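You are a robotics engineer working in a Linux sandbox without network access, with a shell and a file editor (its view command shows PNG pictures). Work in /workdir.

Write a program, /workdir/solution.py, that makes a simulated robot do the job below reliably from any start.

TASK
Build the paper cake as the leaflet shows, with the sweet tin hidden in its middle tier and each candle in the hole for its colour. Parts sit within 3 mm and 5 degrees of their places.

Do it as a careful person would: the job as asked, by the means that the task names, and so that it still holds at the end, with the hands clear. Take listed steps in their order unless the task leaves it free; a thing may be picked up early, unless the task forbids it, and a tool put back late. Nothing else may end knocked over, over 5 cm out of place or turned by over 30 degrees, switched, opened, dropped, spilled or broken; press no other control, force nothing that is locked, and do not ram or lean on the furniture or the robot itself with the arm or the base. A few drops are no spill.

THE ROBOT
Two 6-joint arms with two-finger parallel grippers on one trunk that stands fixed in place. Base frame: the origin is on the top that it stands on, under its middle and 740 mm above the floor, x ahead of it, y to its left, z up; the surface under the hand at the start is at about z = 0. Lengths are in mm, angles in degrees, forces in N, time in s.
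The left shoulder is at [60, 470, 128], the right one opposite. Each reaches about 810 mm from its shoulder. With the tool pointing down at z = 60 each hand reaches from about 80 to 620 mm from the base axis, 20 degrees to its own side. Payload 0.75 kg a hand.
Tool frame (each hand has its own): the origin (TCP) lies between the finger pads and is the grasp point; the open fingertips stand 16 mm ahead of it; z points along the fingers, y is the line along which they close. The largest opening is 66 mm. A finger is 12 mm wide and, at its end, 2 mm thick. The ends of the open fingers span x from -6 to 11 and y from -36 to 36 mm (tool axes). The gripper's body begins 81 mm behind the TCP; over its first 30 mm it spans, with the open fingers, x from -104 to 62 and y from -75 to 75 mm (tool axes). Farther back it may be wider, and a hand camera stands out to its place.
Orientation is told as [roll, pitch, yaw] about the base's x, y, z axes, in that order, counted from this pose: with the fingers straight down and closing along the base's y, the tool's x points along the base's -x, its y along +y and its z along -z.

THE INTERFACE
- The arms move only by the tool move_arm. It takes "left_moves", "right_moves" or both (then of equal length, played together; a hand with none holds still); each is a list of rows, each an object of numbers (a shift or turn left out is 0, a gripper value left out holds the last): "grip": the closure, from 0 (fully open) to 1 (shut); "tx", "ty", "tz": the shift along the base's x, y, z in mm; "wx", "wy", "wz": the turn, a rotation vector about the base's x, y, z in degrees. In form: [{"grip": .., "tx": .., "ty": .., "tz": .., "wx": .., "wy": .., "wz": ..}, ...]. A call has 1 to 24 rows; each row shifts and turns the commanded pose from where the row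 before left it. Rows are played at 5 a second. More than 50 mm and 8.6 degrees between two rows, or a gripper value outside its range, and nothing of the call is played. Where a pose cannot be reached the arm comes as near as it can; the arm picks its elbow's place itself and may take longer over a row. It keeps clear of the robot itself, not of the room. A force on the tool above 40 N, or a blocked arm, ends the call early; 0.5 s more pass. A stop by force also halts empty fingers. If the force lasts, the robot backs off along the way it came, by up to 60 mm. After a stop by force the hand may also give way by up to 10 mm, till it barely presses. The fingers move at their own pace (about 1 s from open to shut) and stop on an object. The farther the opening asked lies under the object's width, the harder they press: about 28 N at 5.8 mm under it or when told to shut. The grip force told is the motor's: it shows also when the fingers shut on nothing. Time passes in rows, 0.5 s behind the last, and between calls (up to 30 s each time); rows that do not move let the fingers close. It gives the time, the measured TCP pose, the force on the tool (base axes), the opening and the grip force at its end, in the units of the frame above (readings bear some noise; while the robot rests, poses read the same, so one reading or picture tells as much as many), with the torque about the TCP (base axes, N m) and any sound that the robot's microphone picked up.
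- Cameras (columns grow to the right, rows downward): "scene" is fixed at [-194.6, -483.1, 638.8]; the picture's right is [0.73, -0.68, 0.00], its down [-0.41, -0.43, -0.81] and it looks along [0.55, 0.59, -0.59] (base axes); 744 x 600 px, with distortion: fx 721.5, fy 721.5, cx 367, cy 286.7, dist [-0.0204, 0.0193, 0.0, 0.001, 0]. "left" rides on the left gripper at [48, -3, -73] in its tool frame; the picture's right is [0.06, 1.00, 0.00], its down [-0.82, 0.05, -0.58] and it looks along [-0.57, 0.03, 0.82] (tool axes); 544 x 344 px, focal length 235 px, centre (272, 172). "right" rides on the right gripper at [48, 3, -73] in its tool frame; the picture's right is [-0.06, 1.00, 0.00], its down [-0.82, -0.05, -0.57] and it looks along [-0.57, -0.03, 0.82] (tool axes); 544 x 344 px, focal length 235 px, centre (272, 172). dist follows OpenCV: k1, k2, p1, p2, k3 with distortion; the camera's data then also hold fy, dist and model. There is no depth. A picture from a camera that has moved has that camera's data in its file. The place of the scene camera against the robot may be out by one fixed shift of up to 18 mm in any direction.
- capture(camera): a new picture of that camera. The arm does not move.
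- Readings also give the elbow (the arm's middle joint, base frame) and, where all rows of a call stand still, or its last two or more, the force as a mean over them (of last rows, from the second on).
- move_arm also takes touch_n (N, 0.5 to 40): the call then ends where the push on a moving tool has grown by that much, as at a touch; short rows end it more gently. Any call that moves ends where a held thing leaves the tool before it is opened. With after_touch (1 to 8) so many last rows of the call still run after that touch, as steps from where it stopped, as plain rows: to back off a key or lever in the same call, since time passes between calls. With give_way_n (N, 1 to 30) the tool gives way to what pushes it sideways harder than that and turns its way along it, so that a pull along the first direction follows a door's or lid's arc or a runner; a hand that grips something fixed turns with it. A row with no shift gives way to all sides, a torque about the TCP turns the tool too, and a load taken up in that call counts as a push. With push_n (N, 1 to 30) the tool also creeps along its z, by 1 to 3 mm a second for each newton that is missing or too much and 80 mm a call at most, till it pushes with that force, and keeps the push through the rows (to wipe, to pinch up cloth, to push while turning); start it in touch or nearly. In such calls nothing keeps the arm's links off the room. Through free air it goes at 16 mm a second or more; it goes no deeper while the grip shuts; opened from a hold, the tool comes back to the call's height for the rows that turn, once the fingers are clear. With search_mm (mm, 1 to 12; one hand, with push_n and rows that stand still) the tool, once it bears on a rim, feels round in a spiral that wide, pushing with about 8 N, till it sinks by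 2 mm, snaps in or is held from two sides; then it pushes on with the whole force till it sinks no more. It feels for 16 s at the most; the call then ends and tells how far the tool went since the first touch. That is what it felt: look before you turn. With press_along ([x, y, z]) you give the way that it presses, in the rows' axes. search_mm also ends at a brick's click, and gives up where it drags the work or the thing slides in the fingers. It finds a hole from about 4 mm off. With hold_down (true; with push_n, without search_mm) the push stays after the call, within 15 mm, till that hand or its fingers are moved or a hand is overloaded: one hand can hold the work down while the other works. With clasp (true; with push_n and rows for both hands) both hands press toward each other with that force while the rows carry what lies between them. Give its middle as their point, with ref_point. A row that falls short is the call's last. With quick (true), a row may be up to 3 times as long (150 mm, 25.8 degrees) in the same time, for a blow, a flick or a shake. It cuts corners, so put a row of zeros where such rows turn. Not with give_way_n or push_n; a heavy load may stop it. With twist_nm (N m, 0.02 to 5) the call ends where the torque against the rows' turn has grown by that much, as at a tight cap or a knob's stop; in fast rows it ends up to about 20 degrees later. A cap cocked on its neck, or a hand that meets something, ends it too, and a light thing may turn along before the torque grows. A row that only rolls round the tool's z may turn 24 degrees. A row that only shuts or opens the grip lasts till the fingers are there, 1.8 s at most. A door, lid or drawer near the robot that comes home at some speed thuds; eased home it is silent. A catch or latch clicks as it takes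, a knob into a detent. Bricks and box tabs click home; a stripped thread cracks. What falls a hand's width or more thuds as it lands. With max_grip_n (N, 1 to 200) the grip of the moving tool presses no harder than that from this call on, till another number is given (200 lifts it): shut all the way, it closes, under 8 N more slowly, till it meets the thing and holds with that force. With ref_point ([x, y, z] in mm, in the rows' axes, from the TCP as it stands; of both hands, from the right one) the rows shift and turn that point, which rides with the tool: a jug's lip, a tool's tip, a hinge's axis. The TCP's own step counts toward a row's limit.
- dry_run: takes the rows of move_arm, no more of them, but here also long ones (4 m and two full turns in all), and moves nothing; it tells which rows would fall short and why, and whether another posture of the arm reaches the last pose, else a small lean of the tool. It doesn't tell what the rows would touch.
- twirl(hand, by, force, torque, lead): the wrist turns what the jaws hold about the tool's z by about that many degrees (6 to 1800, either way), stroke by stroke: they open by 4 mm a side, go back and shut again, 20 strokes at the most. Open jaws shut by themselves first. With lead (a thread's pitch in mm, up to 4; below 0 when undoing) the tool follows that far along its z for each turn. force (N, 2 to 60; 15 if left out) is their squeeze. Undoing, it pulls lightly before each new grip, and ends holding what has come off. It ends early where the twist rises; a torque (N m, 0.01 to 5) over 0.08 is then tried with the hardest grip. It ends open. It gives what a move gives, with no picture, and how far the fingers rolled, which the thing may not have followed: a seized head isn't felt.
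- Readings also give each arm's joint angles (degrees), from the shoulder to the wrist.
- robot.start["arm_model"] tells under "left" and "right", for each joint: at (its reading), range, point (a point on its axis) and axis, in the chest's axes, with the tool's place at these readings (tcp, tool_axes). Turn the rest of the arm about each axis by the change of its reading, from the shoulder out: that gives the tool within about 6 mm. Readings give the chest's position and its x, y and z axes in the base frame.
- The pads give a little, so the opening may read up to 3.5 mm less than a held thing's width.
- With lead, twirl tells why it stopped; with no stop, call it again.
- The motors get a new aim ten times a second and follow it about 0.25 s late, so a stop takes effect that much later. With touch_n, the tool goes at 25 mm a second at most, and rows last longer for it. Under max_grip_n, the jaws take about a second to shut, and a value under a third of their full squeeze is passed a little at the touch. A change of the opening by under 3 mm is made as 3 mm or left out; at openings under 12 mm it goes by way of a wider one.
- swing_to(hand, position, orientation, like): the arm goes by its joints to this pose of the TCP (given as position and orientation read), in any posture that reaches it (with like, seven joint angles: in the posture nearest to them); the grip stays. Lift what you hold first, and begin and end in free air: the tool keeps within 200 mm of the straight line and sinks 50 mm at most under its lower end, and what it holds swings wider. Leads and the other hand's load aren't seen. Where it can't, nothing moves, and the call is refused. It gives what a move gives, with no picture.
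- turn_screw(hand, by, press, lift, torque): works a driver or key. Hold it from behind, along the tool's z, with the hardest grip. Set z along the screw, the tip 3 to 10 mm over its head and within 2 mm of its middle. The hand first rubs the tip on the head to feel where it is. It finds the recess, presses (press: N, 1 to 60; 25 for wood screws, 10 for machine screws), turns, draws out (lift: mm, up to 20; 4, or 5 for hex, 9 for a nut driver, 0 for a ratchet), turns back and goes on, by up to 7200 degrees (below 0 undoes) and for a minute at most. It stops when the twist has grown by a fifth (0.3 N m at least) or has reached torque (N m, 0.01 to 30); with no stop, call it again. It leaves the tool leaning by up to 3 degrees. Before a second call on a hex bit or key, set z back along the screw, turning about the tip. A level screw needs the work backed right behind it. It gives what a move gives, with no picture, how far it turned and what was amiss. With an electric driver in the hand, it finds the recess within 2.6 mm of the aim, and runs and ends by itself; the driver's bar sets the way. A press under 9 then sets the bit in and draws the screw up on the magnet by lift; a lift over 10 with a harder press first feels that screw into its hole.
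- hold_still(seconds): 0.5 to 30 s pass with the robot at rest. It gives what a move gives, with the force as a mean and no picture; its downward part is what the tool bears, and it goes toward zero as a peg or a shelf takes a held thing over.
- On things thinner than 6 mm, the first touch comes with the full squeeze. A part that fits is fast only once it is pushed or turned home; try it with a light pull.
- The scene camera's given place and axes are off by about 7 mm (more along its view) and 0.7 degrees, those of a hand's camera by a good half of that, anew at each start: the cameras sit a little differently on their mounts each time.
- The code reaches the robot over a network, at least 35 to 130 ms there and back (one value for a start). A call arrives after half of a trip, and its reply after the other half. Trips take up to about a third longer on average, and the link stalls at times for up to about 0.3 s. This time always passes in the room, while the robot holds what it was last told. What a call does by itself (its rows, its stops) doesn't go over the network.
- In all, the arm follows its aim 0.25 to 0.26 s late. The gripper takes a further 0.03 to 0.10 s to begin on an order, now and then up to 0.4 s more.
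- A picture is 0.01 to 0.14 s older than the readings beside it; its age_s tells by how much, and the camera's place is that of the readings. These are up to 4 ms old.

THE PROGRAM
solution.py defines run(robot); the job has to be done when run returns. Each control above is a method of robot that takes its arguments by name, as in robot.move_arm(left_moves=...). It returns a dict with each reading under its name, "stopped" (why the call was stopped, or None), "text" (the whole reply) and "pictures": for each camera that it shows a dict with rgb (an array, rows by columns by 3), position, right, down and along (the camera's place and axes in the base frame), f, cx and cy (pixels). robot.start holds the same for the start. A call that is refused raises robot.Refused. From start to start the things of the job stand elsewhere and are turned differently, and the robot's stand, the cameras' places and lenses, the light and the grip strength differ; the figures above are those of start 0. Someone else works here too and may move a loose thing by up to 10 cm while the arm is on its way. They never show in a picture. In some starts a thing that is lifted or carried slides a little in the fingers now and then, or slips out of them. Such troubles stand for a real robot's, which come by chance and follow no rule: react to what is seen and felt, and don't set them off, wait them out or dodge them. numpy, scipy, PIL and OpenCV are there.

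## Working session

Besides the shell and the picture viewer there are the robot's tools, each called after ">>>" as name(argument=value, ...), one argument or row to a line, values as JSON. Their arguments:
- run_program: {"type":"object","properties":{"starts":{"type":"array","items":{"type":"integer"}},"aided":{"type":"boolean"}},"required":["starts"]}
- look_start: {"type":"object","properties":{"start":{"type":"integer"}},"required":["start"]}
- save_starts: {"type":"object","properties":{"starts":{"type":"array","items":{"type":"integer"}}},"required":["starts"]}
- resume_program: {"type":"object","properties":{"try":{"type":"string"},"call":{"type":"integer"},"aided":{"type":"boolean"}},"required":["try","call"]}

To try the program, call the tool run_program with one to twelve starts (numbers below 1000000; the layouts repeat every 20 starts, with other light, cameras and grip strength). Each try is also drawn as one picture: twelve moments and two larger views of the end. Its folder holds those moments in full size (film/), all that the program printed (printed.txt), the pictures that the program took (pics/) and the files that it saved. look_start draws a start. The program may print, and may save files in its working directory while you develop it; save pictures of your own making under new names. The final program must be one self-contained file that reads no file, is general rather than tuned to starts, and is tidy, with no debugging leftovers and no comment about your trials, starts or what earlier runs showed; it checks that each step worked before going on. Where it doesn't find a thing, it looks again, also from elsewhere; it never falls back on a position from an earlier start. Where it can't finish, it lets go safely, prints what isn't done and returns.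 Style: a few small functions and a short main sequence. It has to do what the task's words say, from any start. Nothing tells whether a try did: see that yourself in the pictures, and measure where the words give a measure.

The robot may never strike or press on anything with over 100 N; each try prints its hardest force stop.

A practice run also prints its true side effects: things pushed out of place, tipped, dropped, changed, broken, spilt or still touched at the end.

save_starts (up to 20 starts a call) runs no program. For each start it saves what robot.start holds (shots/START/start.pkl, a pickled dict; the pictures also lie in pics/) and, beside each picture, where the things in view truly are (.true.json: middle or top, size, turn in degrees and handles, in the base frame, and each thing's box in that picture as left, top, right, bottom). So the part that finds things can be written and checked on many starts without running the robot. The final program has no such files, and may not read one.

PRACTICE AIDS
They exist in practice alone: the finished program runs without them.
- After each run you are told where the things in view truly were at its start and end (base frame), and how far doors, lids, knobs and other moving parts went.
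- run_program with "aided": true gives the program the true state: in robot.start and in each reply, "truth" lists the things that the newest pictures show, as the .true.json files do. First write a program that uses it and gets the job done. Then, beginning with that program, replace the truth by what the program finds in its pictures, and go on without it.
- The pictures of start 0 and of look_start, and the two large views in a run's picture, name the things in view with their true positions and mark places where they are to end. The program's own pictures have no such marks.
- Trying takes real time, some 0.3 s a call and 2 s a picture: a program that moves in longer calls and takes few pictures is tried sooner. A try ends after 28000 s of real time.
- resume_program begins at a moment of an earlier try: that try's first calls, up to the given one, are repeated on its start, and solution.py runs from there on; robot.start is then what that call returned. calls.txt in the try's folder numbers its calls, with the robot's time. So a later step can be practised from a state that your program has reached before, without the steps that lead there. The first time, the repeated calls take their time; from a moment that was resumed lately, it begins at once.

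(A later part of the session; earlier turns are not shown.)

View /workdir/v/m.png

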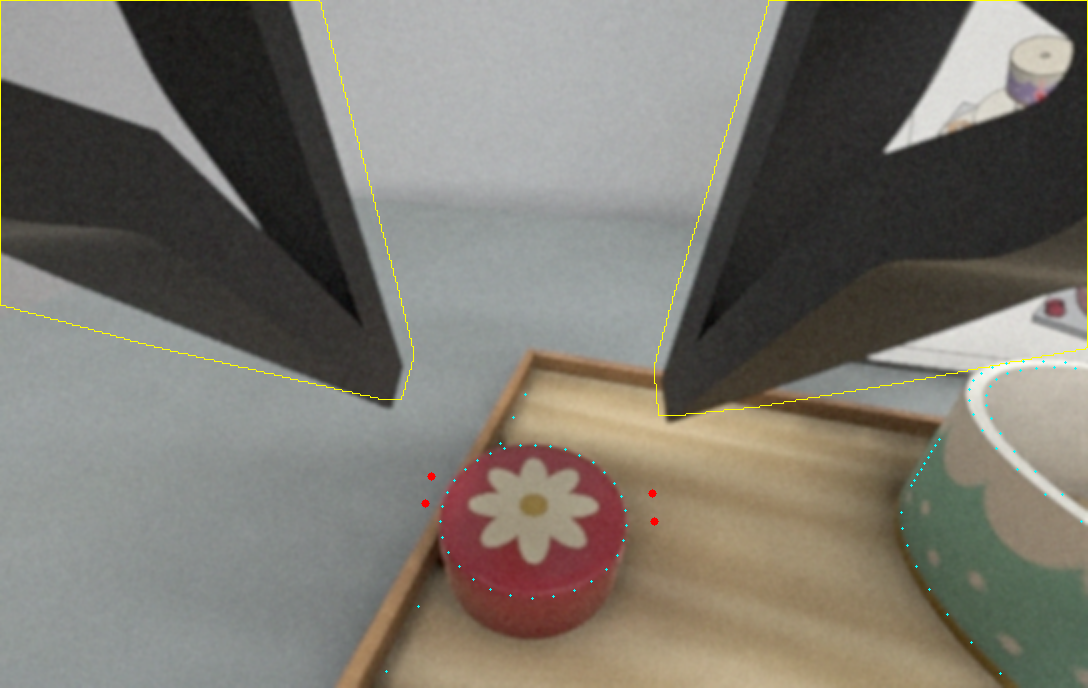

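```bash
cd /workdir; ls; wc -l src/*.py
```

```text
__pycache__
build.sh
core.py
dev.py
e1.py
ed.py
exp.py
fake.py
kin.py
meas.py
mont.py
nt.sh
old
ov.py
pics
runs
shots
show.py
solution.py
src
start0
t10.py
t11.py
t12.py
t13.py
t3.py
t4.py
t5.py
t6.py
t7.py
t8.py
t9.py
v
  115 src/a_geom.py
  210 src/b_parts.py
  237 src/c_vision.py
  178 src/d_arm.py
  120 src/e_room.py
   94 src/f_calib.py
   85 src/g_survey.py
  111 src/h_plan.py
  134 src/i_handle.py
   34 src/y_main.py
 1318 total
```

```bash
cd /workdir; cat src/a_geom.py src/b_parts.py
```

```text
import functools
import itertools
from collections import namedtuple

import cv2
import numpy as np
from scipy.optimize import least_squares
from scipy.sparse.csgraph import dijkstra
from scipy.spatial.distance import cdist
from scipy.spatial.transform import Rotation

norm = np.linalg.norm
UP = np.array([0.0, 0.0, 1.0])
RANDOM = np.random.default_rng(1)


class Trouble(Exception):
    """A step went wrong in a way that a fresh look may put right."""


# ---------------------------------------------------------------- poses and arm kinematics

def spin(axis, angle):
    """Rotation matrices about a coordinate axis (0, 1 or 2), one for each angle in radians."""
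    i, j = (axis + 1) % 3, (axis + 2) % 3
    turn = np.zeros(np.shape(angle) + (3, 3))
    turn[..., axis, axis] = 1
    turn[..., i, i] = turn[..., j, j] = np.cos(angle)
    turn[..., j, i] = np.sin(angle)
    turn[..., i, j] = -turn[..., j, i]
    return turn


def frame(turn=np.eye(3), place=(0, 0, 0)):
    pose = np.zeros(np.broadcast_shapes(np.shape(turn)[:-2], np.shape(place)[:-1]) + (4, 4))
    pose[..., :3, :3], pose[..., :3, 3], pose[..., 3, 3] = turn, place, 1
    return pose


def inverse(pose):
    back = np.swapaxes(pose[..., :3, :3], -1, -2)
    return frame(back, -(back @ pose[..., :3, 3:])[..., 0])


def apply(pose, points):
    return np.asarray(points, float) @ np.swapaxes(pose[..., :3, :3], -1, -2) + (
        pose[:3, 3] if pose.ndim == 2 else pose[..., None, :3, 3])


def shifted(pose, by):
    return frame(place=by) @ pose


def to_pose(six):
    """A pose from a rotation vector in degrees and a shift; to_six is the reverse."""
    return frame(Rotation.from_rotvec(six[..., :3], degrees=True).as_matrix(), six[..., 3:])


def to_six(pose):
    return np.concatenate([Rotation.from_matrix(pose[..., :3, :3]).as_rotvec(degrees=True), pose[..., :3, 3]], -1)


def tilt(pose):
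    return np.degrees(np.arccos(np.clip(pose[2, 2], -1, 1)))


def level(pose):
    """A pose stood flat on the table."""
    return frame(spin(2, np.arctan2(pose[1, 0], pose[0, 0])), pose[:3, 3] * [1, 1, 0])


def note(*what):
    pass


def unit(vectors):
    return vectors / (norm(vectors, axis=-1, keepdims=True) + 1e-9)


def ramp(value, low, high):
    return np.clip((value - low) / (high - low), 0, 1)


TOOL_DOWN = np.diag([-1.0, 1.0, -1.0])
UPPER_ARM, FOREARM, HAND = np.array([59.55, 0, 300]), 300, 200
JOINT_LOW = np.radians([-74, -80, 33, -160, 16, -160])
JOINT_HIGH = np.radians([74, 63, 165, 160, 116, 160])


def forward(joints):
    """Tool pose and elbow from the shoulder. Joints: waist, shoulder, elbow, forearm roll, wrist pitch, wrist roll."""
    q = np.moveaxis(joints, -1, 0)
    upper = spin(2, q[0]) @ spin(1, q[1])
    fore = upper @ spin(1, q[2] - np.pi / 2)
    tool = fore @ spin(0, q[3]) @ spin(1, q[4] + np.pi / 2) @ spin(2, q[5])
    elbow = upper @ UPPER_ARM
    return frame(tool, elbow + FOREARM * fore[..., 0] + HAND * tool[..., 2]), elbow


def backward(pose):
    """Joints for a tool pose, elbow up and wrist bent down. Out of reach gives a straight elbow."""
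    wrist = pose[..., :3, 3] - HAND * pose[..., :3, 2]
    upper, crank = norm(UPPER_ARM), np.arctan2(UPPER_ARM[0], UPPER_ARM[2])
    bend = np.arccos(np.clip(((wrist ** 2).sum(-1) - upper ** 2 - FOREARM ** 2) / (2 * upper * FOREARM), -1, 1))
    waist = np.arctan2(wrist[..., 1], wrist[..., 0])
    lean = (np.arctan2(norm(wrist[..., :2], axis=-1), wrist[..., 2])
            - np.arctan2(FOREARM * np.sin(bend), upper + FOREARM * np.cos(bend)))
    rest = np.swapaxes(spin(2, waist) @ spin(1, lean + bend - np.pi / 2), -1, -2) @ pose[..., :3, :3]
    return np.stack([waist, lean - crank, bend + crank, np.arctan2(rest[..., 1, 2], -rest[..., 2, 2]),
                     np.arccos(np.clip(rest[..., 0, 2], -1, 1)), np.arctan2(rest[..., 0, 1], -rest[..., 0, 0])], -1)


def leaning(heading, lean, roll=0.0):
    """Tool axes with the fingers leaning from straight down toward a heading (radians)."""
    return spin(2, heading) @ spin(1, -np.asarray(lean)) @ spin(2, roll) @ TOOL_DOWN


# ---------------------------------------------------------------- what the things look like

# Paints as (hue, hue tolerance, least saturation, most saturation); pale ones count by their brightness.
PAINTS = {
    "red": (2, 11, 0.56, 1), "orange": (25, 8, 0.72, 1), "yellow": (49, 9, 0.58, 1), "green": (115, 32, 0.3, 1),
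    "blue": (224, 20, 0.36, 1), "purple": (278, 20, 0.42, 1), "pink": (340, 15, 0.28, 0.56),
    "teal": (138, 42, 0.18, 0.45), "lilac": (298, 40, 0.16, 0.36), "gold": (39, 8, 0.74, 1),
    "crimson": (353, 11, 0.55, 1), "wood": (31, 13, 0.3, 0.75), "pale": (0, 360, -1, 0.24),
}
PAINT_TABLE = np.array(list(PAINTS.values()), float)
CANDLE_PAINTS = ("red", "orange", "yellow", "green", "blue", "purple", "pink")
SQUARE = np.array([[1, 1, 0], [-1, 1, 0], [-1, -1, 0], [1, -1, 0]], float)

Tube = namedtuple("Tube", "radius low high bore", defaults=[-1e3])
Block = namedtuple("Block", "middle half")
# The line along which the pads may bear: its lowest and highest z, the width there, its y, and the yaws that are alike.
Hold = namedtuple("Hold", "low high width offset yaws", defaults=[0, np.radians(np.arange(0, 360, 15))])
# edges: place, direction, way into the paint, normal, paint. skin: place, normal, area, paint.
Surface = namedtuple("Surface", "edges skin band", defaults=[np.zeros((0, 8)), None])


def samples(paint, points, *columns):
    columns = [np.broadcast_to(column, (len(points), np.shape(column)[-1])) for column in columns]
    return np.hstack([points, *columns, np.full((len(points), 1), list(PAINTS).index(paint))])


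def spokes(count):
    return spin(2, np.arange(count) * 2 * np.pi / count)[..., 0]


def ring(radius, centre, paint, inside=True, facing=UP):
    """A round edge with the paint inside or outside it."""
    out = spokes(int(np.clip(radius * 1.5, 12, 48)))
    return Surface(samples(paint, centre + radius * out, np.cross(UP, out), -out if inside else out, facing))


def filled(edges, area, halo=0):
    """A flat face within the edges; halo is the width of a border that has to look different."""
    points, middle, paint = edges[:, :3], edges[:, :3].mean(0), list(PAINTS)[int(edges[0, 12])]
    inner = np.vstack([middle + size * (points[first::step] - middle)
                       for size, first, step in ((0.92, 0, 2), (0.72, 1, 2), (0.4, 0, 3))])
    skin = [samples(paint, inner, edges[0, 9:12], [area / len(inner)])]
    if halo:
        skin.append(samples(paint, points - halo * edges[:, 6:9], edges[0, 9:12], [-0.6 * area / len(points)]))
    return Surface(edges, np.vstack(skin))


def disc(radius, height, paint, facing=UP, halo=0):
    return filled(ring(radius, height * UP, paint, True, facing).edges, np.pi * radius ** 2, halo)


def face(corners, paint, count, halo=0):
    """A flat face whose corners run anticlockwise; count is the number of samples on each side."""
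    following = np.roll(corners, -1, 0)
    area = np.cross(corners, following).sum(0) / 2
    steps = (np.arange(count)[:, None] + 0.5) / count
    return filled(np.vstack([samples(paint, a + steps * (b - a), unit(b - a), unit(np.cross(area, b - a)), unit(area))
                             for a, b in zip(corners, following)]), norm(area), halo)


def band(radius, low, high, paint, rims=(True, True)):
    """The side of a cylinder; rims tells whether its lower and upper ends show as edges."""
    out, few = spokes(int(np.clip(radius * 1.5, 16, 48))), spokes(int(np.clip(radius, 8, 20)))
    edges = [samples(paint, radius * out + height * UP, np.cross(UP, out), inward, out)[:len(out) * shows]
             for height, inward, shows in zip((low, high), (UP, -UP), rims)]
    heights = np.linspace(low, high, int((high - low) / 7) + 3)[1:-1]
    area = 2 * np.pi * radius * (high - low) / len(few) / len(heights)
    skin = [samples(paint, radius * few + height * UP, few, [area]) for height in heights]
    return Surface(np.vstack(edges), np.vstack(skin), (radius, low, high, paint))


def stalk(radius, length, paint):
    return band(radius, 0, length, paint, (True, False))._replace(skin=np.zeros((0, 8)))


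class Shape:
    """Solids for room and sight, painted surfaces for the cameras, and the tilts (degrees) it can rest at."""

    def __init__(self, name, solids, surfaces=(), tilts=(0,), hold=None):
        self.name, self.solids, self.tilts, self.hold = name, solids, tilts, hold
        self.edges = np.vstack([surface.edges for surface in surfaces] + [np.zeros((0, 13))])
        self.skin = np.vstack([surface.skin for surface in surfaces] + [np.zeros((0, 8))])
        self.bands = [surface.band for surface in surfaces if surface.band]
        self.hull = np.vstack([solid.middle + solid.half * np.array(list(itertools.product((-1, 0, 1), repeat=3)))
                               if isinstance(solid, Block) else
                               np.vstack([solid.radius * spokes(int(4 + solid.radius / 3)) + height * UP
                                          for height in (solid.low, (solid.low + solid.high) / 2, solid.high)])
                               for solid in solids])
        self.middle = (self.hull.min(0) + self.hull.max(0)) / 2 * UP
        self.size = norm(self.hull - self.middle, axis=1).max()

    def distance(self, points):
        """How far points in its own frame lie outside it; negative inside."""
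        x, y, z = np.ascontiguousarray(points.T)
        nearest, radial = np.inf, np.sqrt(x * x + y * y)
        for solid in self.solids:
            if isinstance(solid, Block):
                past = [np.abs(values - middle) - half for values, middle, half in zip((x, y, z), *solid)]
            else:
                past = [np.maximum(radial - solid.radius, solid.bore - radial), np.maximum(solid.low - z, z - solid.high)]
            outside = np.sqrt(sum(np.maximum(values, 0) ** 2 for values in past))
            nearest = np.minimum(nearest, outside + np.minimum(functools.reduce(np.maximum, past), 0))
        return nearest

    def outline(self, eye):
        """The edges that face an eye, with the side contours of the cylinders."""
        edges = [self.edges[(unit(eye - self.edges[:, :3]) * self.edges[:, 9:12]).sum(1) > 0.15]]
        for radius, low, high, paint in self.bands:
            if norm(eye[:2]) > 1.5 * radius and high - low > 4:
                heights = np.linspace(low, high, int((high - low) / 3) + 4)[1:-1, None]
                for side in (1, -1):
                    out = spin(2, np.arctan2(eye[1], eye[0]) + side * np.arccos(radius / norm(eye[:2])))[:, 0]
                    edges.append(samples(paint, radius * out + heights * UP, UP, -out, out))
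        return np.vstack(edges)


def tray(name, inner_parts):
    """Things stand in it, so only its border counts: wood inside and none outside."""
    rims = [Block((0, y, 9), (126, 2.5, 9)) for y in (-109, 109)] + [Block((x, 0, 9), (2.5, 111, 9)) for x in (-124, 124)]
    edges = face(SQUARE * [126, 111, 0] + 17 * UP, "wood", 20).edges
    border = [samples("wood", edges[::2, :3] + inward * edges[::2, 6:9], UP, [np.sign(inward)]) for inward in (-25, -8, 4, 16)]
    return Shape(name, [Block((0, 0, 4), (126, 111, 4))] + rims + inner_parts, [Surface(edges, np.vstack(border[::-1]))])


def candle(paint):
    """Its foot may be sunk in a hole, so only its edges count there."""
    beyond = band(5.9, 64, 80, paint).skin * [1, 1, 1, 1, 1, 1, -0.5, 1]
    return Shape(paint + " candle", [Tube(5.9, 0, 62), Tube(2.5, 62, 76)],
                 [band(5.9, 0, 62, paint)._replace(skin=band(5.9, 14, 62, paint).skin), disc(5.9, 62, paint),
                  Surface(ring(5.9, 0 * UP, paint, True, -UP).edges, beyond),
                  band(2.2, 64, 72, "gold", (False, False))._replace(band=None)], (0, 90), Hold(2, 62, 11.8))


def star():
    corners = np.array([(10.5 if k % 2 else 24) * way for k, way in enumerate(spokes(10)[:, [1, 2, 0]])]) + 50 * UP
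    front, back = corners + [0, 4, 0], corners - [0, 4, 0]
    rim = [face(np.array([front[k], front[k - 1], back[k - 1], back[k]]), "gold", 2) for k in range(10)]
    return Shape("star", [Tube(3, 0, 40), Block((0, 0, 52), (23, 4, 22))],
                 [face(front, "gold", 4), face(back[::-1], "gold", 4), stalk(2.9, 32, "wood")] + rim,
                 (0, 90), Hold(43, 62, 8, 0, np.radians([0, 180])))


BOARD_TOP, TIER_TOP, BOSS_TOP = 12.0, 60.2, 68.0
CANDLE_HOLES = {paint: spin(2, np.radians(210 - 40 * k)) @ [66, 0, TIER_TOP] for k, paint in enumerate(CANDLE_PAINTS)}
ROSE_HOLES = 80 * SQUARE + BOARD_TOP * UP
CAKE = Shape("cake base", [Block((0, 0, 6), (100, 100, 6)), Tube(80, BOARD_TOP, TIER_TOP), Tube(43.5, TIER_TOP, BOSS_TOP)],
             [ring(79.9, TIER_TOP * UP, "pale"), face(100.2 * SQUARE + BOARD_TOP * UP, "pale", 14)]
             + [ring(radius, hole, paint, radius > 10) for paint, hole in CANDLE_HOLES.items() for radius in (11.9, 6.0)]
             + [ring(3.9, hole, "pale", False) for hole in ROSE_HOLES])
TIN = Shape("sweet tin", [Tube(22, 0, 18)],
            [band(21, 1.3, 13, "red", (True, False)), band(22, 13.5, 17.4, "red", (False, False)),
             Surface(ring(21.7, 17.9 * UP, "red").edges, disc(22, 18, "red").skin[:16]), disc(21, 0, "red", -UP)],
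            (0, 90, 180), Hold(1, 17, 44))
DRUM = Shape("drum", [Tube(47, 0, 42, 44)],
             [band(47, 2.5, 25, "teal", (True, False)), ring(47.3, 42 * UP, "pale"), ring(44, 42 * UP, "pale", False)],
             (0, 90, 180), Hold(2, 42, 3, 45.5))
LID = Shape("lid", [Tube(43.5, 0, 6), Tube(49, 6, 10), Tube(16.2, 10, 24)],
            [disc(49.2, 10, "pale", halo=6), ring(16.3, 24.2 * UP, "pale")], (0, 20), Hold(10, 24, 32.5))
TOP_TIER = Shape("top tier", [Tube(27, 0, 38)],
                 [band(27, 2.8, 23, "lilac", (True, False)), disc(27.1, 38, "pale"), ring(3.1, 38 * UP, "pale", False)],
                 (0, 90, 180), Hold(2, 38, 54))
STAR = star()
CANDLES = {paint: candle(paint) for paint in CANDLE_PAINTS}
ROSE = Shape("rose", [Tube(3.4, 0, 8.3), Tube(13.2, 8.3, 10), Tube(12, 10, 22)],
             [band(11.8, 9.6, 22, "crimson"), disc(12, 22.2, "crimson"), band(12.8, 8.3, 9.3, "green", (True, False)),
              disc(12.8, 8.3, "green", -UP), stalk(3.4, 8.3, "green")],
             (0, 41, 65, 90, 135, 180), Hold(8.5, 24.3, 26.4))
TRAY = tray("tray", [Block((0, 0, 9), (3, 111, 9))])
RACK_TRAY = tray("rack tray", [Block((x, 0, 11), (12, 100, 11)) for x in (-85, 0, 85)])
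BACK_WALL = Shape("room kept for the leaflet", [Block((0, 6, 151), (450, 6, 150))])
TRUNK = Shape("trunk", [Tube(70, 0, 100), Tube(45, 100, 800)])


class Thing:
    """A shape and where it is: in the room, or riding on a hand or on the cake."""

    def __init__(self, shape, pose=None):
        self.shape, self.carrier, self.local = shape, None, pose

    @property
    def pose(self):
        return self.local if self.carrier is None else self.carrier.pose @ self.local

    def put(self, pose, carrier=None):
        self.carrier, self.local = carrier, pose if carrier is None else inverse(carrier.pose) @ pose

    @property
    def middle(self):
        return apply(self.pose, self.shape.middle)


def distance(things, points, most):
    """How far each point is from the nearest of the things, up to most."""
    flat = points.reshape(-1, 3)
    gaps, squares = np.full(len(flat), float(most)), np.einsum("ij,ij->i", flat, flat)
    for thing in things:
        middle = thing.middle
        near = np.flatnonzero(squares - flat @ (2 * middle) < (thing.shape.size + most) ** 2 - middle @ middle)
        if len(near):
            gaps[near] = np.minimum(gaps[near], thing.shape.distance(apply(inverse(thing.pose), flat[near])))
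    return gaps.reshape(points.shape[:-1])


def hidden(things, points, eyes, start=1.5):
    """Whether the things stand between each point and its eye."""
    ray = eyes - points
    reach = np.minimum(start + np.cumsum(np.minimum(np.arange(40), 8.0)), norm(ray, axis=-1, keepdims=True))
    return distance(things, points[..., None, :] + reach[..., None] * unit(ray)[..., None, :], 0).min(-1) < -0.1
```

```bash
cd /workdir; cat src/c_vision.py
```

```text
# ---------------------------------------------------------------- seeing

def likeness(rgb, paints):
    """How much each colour looks like a paint (rows of PAINT_TABLE), from 0 to 1."""
    hue, saturation, value = np.moveaxis(cv2.cvtColor(np.maximum(rgb, 1e-3), cv2.COLOR_RGB2HSV), -1, 0)
    middle, tolerance, least, most = np.moveaxis(np.asarray(paints, np.float32), -1, 0)
    off = np.abs((hue - middle + 180) % 360 - 180)
    return (ramp(off, 1.5 * tolerance, 0.7 * tolerance) * ramp(saturation, least - np.clip(0.35 * least, 0.01, 0.12), least + 0.03)
            * ramp(saturation, most + 0.1, most) * np.where(least < 0, ramp(value, 0.15, 1), ramp(value, 0.04, 0.1)))


# A finger's sections in the tool frame: z, least and most x, inner and outer y from half the opening.
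FINGER = np.array([[16, -5, 5, 0, 2], [0, -11, 11, 1, 10], [-20, -21, 18, 4, 19], [-45, -32, 27, 7, 26],
                   [-58, -28, 27, 7, 29]])


class Picture:
    """A hand camera's picture. Its place follows the arm's calibration as that gets better."""

    def __init__(self, arm, shot):
        self.arm, self.joints, self.correction = arm, arm.read.copy(), np.eye(4)
        self.focal, self.centre = shot["f"], np.array([shot["cx"], shot["cy"]])
        self.rgb = cv2.GaussianBlur(shot["rgb"].astype(np.float32) / 255, (0, 0), 0.6)
        self.size = np.array(self.rgb.shape[1::-1])
        self.fingers = self.finger_mask()
        self.maps = {}

    def finger_mask(self):
        mask = np.zeros(self.rgb.shape[:2], np.uint8)
        for side in (1, -1):
            corners = [[x, side * (self.arm.opening / 2 + y), row[0]] for row in FINGER for x in row[1:3] for y in row[3:]]
            pixels = self.pixels(apply(inverse(self.camera) @ self.arm.pose, corners))
            cv2.fillConvexPoly(mask, cv2.convexHull(pixels.astype(np.int32)), 1)
        return cv2.dilate(mask, np.ones((5, 5), np.uint8)) > 0

    @property
    def camera(self):
        return self.correction @ self.arm.camera(self.joints)

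    def pixels(self, seen):
        return seen[..., :2] / np.maximum(seen[..., 2:], 1) * self.focal + self.centre

    def look_up(self, pixels):
        """Array indices of pixels, and whether they show the room rather than a finger or nothing."""
        inside = ((pixels > 3) & (pixels < self.size - 4)).all(-1)
        whole = np.where(inside[..., None], pixels + 0.5, 0).astype(int)
        index = whole[..., 1], whole[..., 0]
        return index, inside & ~self.fingers[index]

    def painted(self, points, paint):
        """The likeness to a paint where points show, and whether they show."""
        if paint not in self.maps:
            self.maps[paint] = (255 * likeness(self.rgb, PAINTS[paint])).astype(np.uint8)
        index, shown = self.look_up(self.pixels(apply(inverse(self.camera), points)))
        return self.maps[paint][index] * shown / np.float32(255), shown

    def match(self, thing, reach, others):
        """Seeks a thing's edges near their places. Rows: point, plane it has to lie in (scaled to pixels), found."""
        camera, pose = self.camera, thing.pose
        edges = thing.shape.outline(apply(inverse(pose), camera[:3, 3]))
        to_camera = inverse(camera) @ pose
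        seen = apply(to_camera, edges[:, :3])
        keep = self.look_up(self.pixels(seen))[1] & (seen[:, 2] > 30)
        keep[keep] = ~hidden(others, apply(pose, edges[keep, :3]), camera[:3, 3])
        edges, seen = edges[keep], seen[keep]
        if not len(edges):
            return np.zeros((0, 8))
        start = self.pixels(seen)
        along, inward = (self.pixels(seen + 0.1 * edges[:, k:k + 3] @ to_camera[:3, :3].T) - start for k in (3, 6))
        out = unit(along)[:, ::-1] * [1, -1]
        out *= -np.sign((out * inward).sum(1, keepdims=True))
        found, good = self.step_edges(start, out, edges[:, 12].astype(int), reach)
        plane = np.c_[out * self.focal, -((found - self.centre) * out).sum(1)] / seen[:, 2:] @ camera[:3, :3].T
        return np.c_[apply(pose, edges[:, :3]), plane, plane @ camera[:3, 3], good]

    def step_edges(self, start, out, paints, reach):
        """Where each paint ends on a line through start, to a fraction of a pixel, and whether it does."""
        steps = np.arange(-reach - 2.5, reach + 2.6, 0.5)
        line = (start[:, None] + steps[:, None] * out[:, None]).astype(np.float32)
        colours = cv2.remap(self.rgb, line[..., 0], line[..., 1], cv2.INTER_CUBIC, borderMode=cv2.BORDER_REPLICATE)
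        painted = likeness(colours, PAINT_TABLE[paints, None])
        contrast = norm(colours[:, 5:-3] - colours[:, 3:-5], axis=2)
        inner, outer, steps = painted[:, :-8], painted[:, 8:], steps[4:-4]
        peak = (contrast[:, 1:-1] >= contrast[:, :-2]) & (contrast[:, 1:-1] >= contrast[:, 2:])
        score = (contrast * np.maximum(inner - 0.75 * outer, 0) * np.exp(-0.5 * (steps / reach) ** 2))[:, 1:-1] * peak
        row, best = np.arange(len(start)), score.argmax(1) + 1
        before, top, after = (contrast[row, best + k] for k in (-1, 0, 1))
        offset = steps[best] + 0.25 * np.clip((after - before) / np.maximum(2 * top - before - after, 1e-5), -1, 1)
        found = start + offset[:, None] * out
        return found, (score.max(1) > 0.003) & (top > 0.02) & (inner[row, best] > 0.25) & self.look_up(found)[1]


Fit = namedtuple("Fit", "pose information share count")


def fit(thing, pictures, room, doubt, reaches=(6, 3, 2), axes=None):
    """Lays the edges of a thing, and of what rides on it, onto the pictures.

    doubt tells how far it may be out: three turns and three shifts in the frame axes (its own if left out).
    """
    given, prior = thing.local, 1 / np.square(doubt)
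    origin, first = thing.pose if axes is None else axes, thing.pose
    group = [thing] + [other for other in room if other.carrier is thing]
    others = [other for other in set(room) | {thing} if other.shape is not STAR or thing.shape is not STAR]
    change = np.eye(4)
    for reach in reaches:
        thing.put(origin @ change @ inverse(origin) @ first, thing.carrier)
        rows = np.vstack([picture.match(member, reach, others) for picture in pictures for member in group])
        points, planes, levels = np.split(rows[rows[:, 7] > 0, :7], [3, 6], axis=1)
        points = apply(inverse(origin @ change), points)
        for scale in np.maximum(reach * np.array([0.5, 0.3, 0.2, 0.2]), 0.4):
            miss = (apply(origin @ change, points) * planes).sum(1) - levels[:, 0]
            local = planes @ (origin @ change)[:3, :3]
            slope = np.c_[np.radians(np.cross(points, local)), local]
            weighted = slope.T / (1 + (miss / scale) ** 2) / 0.5 ** 2
            information = weighted @ slope
            pull = weighted @ miss + prior * to_six(change)
            change = change @ to_pose(-np.linalg.solve(information + np.diag(prior), pull))
    thing.local = given
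    count = int((np.abs(miss) < 0.9).sum())
    return Fit(origin @ change @ inverse(origin) @ first, information, count / max(len(rows), 1), count)


def cover(shape, poses, pictures):
    """How well the shape's painted skin covers that paint in the pictures, for each pose: at best about 1."""
    skin, total = shape.skin, 0
    points, normals = apply(poses, skin[:, :3]), skin[:, 3:6] @ np.swapaxes(poses[:, :3, :3], 1, 2)
    for picture in pictures:
        weights = np.maximum((unit(picture.camera[:3, 3] - points) * normals).sum(-1), 0) * skin[:, 6]
        for paint in set(skin[:, 7]):
            own = skin[:, 7] == paint
            painted, shown = picture.painted(points[:, own], list(PAINTS)[int(paint)])
            total = total + ((painted - 0.4) * shown * weights[:, own]).sum(1)
    return total / (0.15 * np.maximum(skin[:, 6], 0).sum() * len(pictures))


def guess_cake(picture):
    """The likeliest poses of the cake, from where its coloured flowers show on the plane of its top."""
    cell, margin = 3, 26
    xs, ys = np.arange(60, 720, cell), np.arange(-420, 420, cell)
    plane = np.stack(np.broadcast_arrays(xs[:, None], ys, TIER_TOP), -1)
    spots = {}
    for paint in CANDLE_PAINTS:
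        narrow, wide = (cv2.GaussianBlur(picture.painted(plane, paint)[0], (0, 0), width / cell) for width in (7, 18))
        spots[paint] = np.sqrt(np.maximum(narrow - wide, 0))
    guesses = []
    for yaw in np.radians(np.arange(0, 360, 5)):
        score = 0
        for paint, hole in CANDLE_HOLES.items():
            i, j = np.round(spin(2, yaw)[:2] @ hole / cell).astype(int) + margin
            score = score + spots[paint][i:i + len(xs) - 2 * margin, j:j + len(ys) - 2 * margin]
        i, j = np.unravel_index(score.argmax(), score.shape)
        guesses.append((score[i, j], yaw, xs[i + margin], ys[j + margin]))
    return [frame(spin(2, yaw), [x, y, 0]) for _, yaw, x, y in sorted(guesses, reverse=True)[:3]]


def likely_places(shape, pictures, others, count):
    """Where on the table the pictures agree in showing the shape's paints."""
    cell, width = 4, max(7.0, 0.45 * np.ptp(shape.hull[:, 0]))
    xs, ys = np.arange(20, 700, cell), np.arange(-640, 640, cell)
    main = shape.skin[(shape.skin[:, 7] == shape.skin[0, 7]) & (shape.skin[:, 6] > 0)]
    places = []
    for height in {6 + main[:, 2].mean(), 12}:
        plane = np.stack(np.broadcast_arrays(xs[:, None], ys, height), -1)
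        votes, views = 0, 1
        for picture in pictures:
            nearness = np.minimum(300 / norm(plane - picture.camera[:3, 3], axis=-1), 1.5) ** 2
            painted, shown = picture.painted(plane, list(PAINTS)[int(main[0, 7])])
            votes, views = votes + painted * nearness, views + shown * nearness
        votes = np.where(distance(others, plane, 1) > 0, votes / views, 0)
        narrow, wide = (cv2.GaussianBlur(votes, (0, 0), size * width / cell) for size in (1, 2.5))
        peaks = (narrow - wide >= cv2.dilate(narrow - wide, np.ones((9, 9)))) & (narrow - wide > 0.004)
        places += zip((narrow - wide)[peaks], map(tuple, plane[peaks]))
    kept = []
    for _, place in sorted(places, reverse=True):
        if all(norm(np.subtract(place, other)[:2]) > 1.5 * width for other in kept):
            kept.append(place)
    return np.array(kept[:count])


def resting(shape, values):
    """Poses from rows of the middle's x and y, the support's height, yaw and tilt (degrees)."""
    turn = spin(2, np.radians(values[:, 3])) @ spin(0, np.radians(values[:, 4]))
    return frame(turn, np.c_[values[:, :2] - (turn @ shape.middle)[:, :2],
                             values[:, 2] - (turn[:, 2] @ shape.hull.T).min(1)])


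def evolve(shape, place, pictures, tilts):
    """The resting pose near a place that covers the paint best."""
    loose, level, spread = len(shape.tilts) > 1, max(place[2] - shape.middle[2], 0), 3 + 0.2 * shape.size
    values = np.c_[RANDOM.normal(place[:2], spread, (400, 2)), RANDOM.choice([0, 8, level], 400) * loose,
                   RANDOM.uniform(0, 360, 400), RANDOM.choice(tilts, 400)]
    for size in 0.72 ** np.arange(9):
        best = values[np.argsort(-cover(shape, resting(shape, values), pictures))[:10]]
        steps = size * np.array([spread, spread, 6 * loose, 35, 14 * (len(tilts) > 1)]) * RANDOM.normal(size=(110, 5))
        values = np.vstack([best, np.repeat(best, 11, 0) + steps * (RANDOM.random((110, 5)) < 0.6)])
        values[:, 2] = np.maximum(values[:, 2], -3)
    return resting(shape, best[:1])[0]


def showing(point, pictures, others, count=5):
    """The nearest pictures with a clear view of a point."""
    clear = [picture for picture in pictures if picture.painted(point, "pale")[1]
             and not hidden(others, point, picture.camera[:3, 3], 12)]
    clear.sort(key=lambda picture: norm(picture.camera[:3, 3] - point))
    return [picture for picture in clear if picture.arm is clear[0].arm][:count]


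Find = namedtuple("Find", "score pose covered share")


def assess(shape, pose, pictures, room):
    """Refines a guessed pose and tells how well the pictures bear it out."""
    doubt = [6, 6, 10, 5, 5, 5] if len(shape.tilts) > 1 else [0.3, 0.3, 5, 10, 10, 2]
    fitted = fit(Thing(shape, pose), pictures, room, doubt, (8, 4, 2), frame(place=apply(pose, shape.middle)))
    covered = cover(shape, fitted.pose[None], pictures)[0]
    return Find(fitted.share * np.clip(covered, 0, 1), fitted.pose, covered, fitted.share)


def identify(shape, place, pictures, room):
    """The best account of a shape near a place, standing upright or lying in any way."""
    return max((assess(shape, evolve(shape, place, pictures, tilts), pictures, room) for tilts in ((0,), shape.tilts)),
               key=lambda find: find.score)


def recognise(shape, pictures, room):
    """Things of this shape that the pictures show and the room does not yet hold, the surest first."""
    others = [other for other in room if other.shape not in (TRAY, RACK_TRAY)]
    found = []
    for place in likely_places(shape, pictures, others, 6):
        views = showing(place, pictures, others, int(4 + shape.size / 20))
        if len(views) > 1:
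            found.append(identify(shape, place, views, room))
    return sorted((find for find in found if distance(others, apply(find.pose, [shape.middle]), 9)[0] > 4),
                  key=lambda find: -find.score)
```

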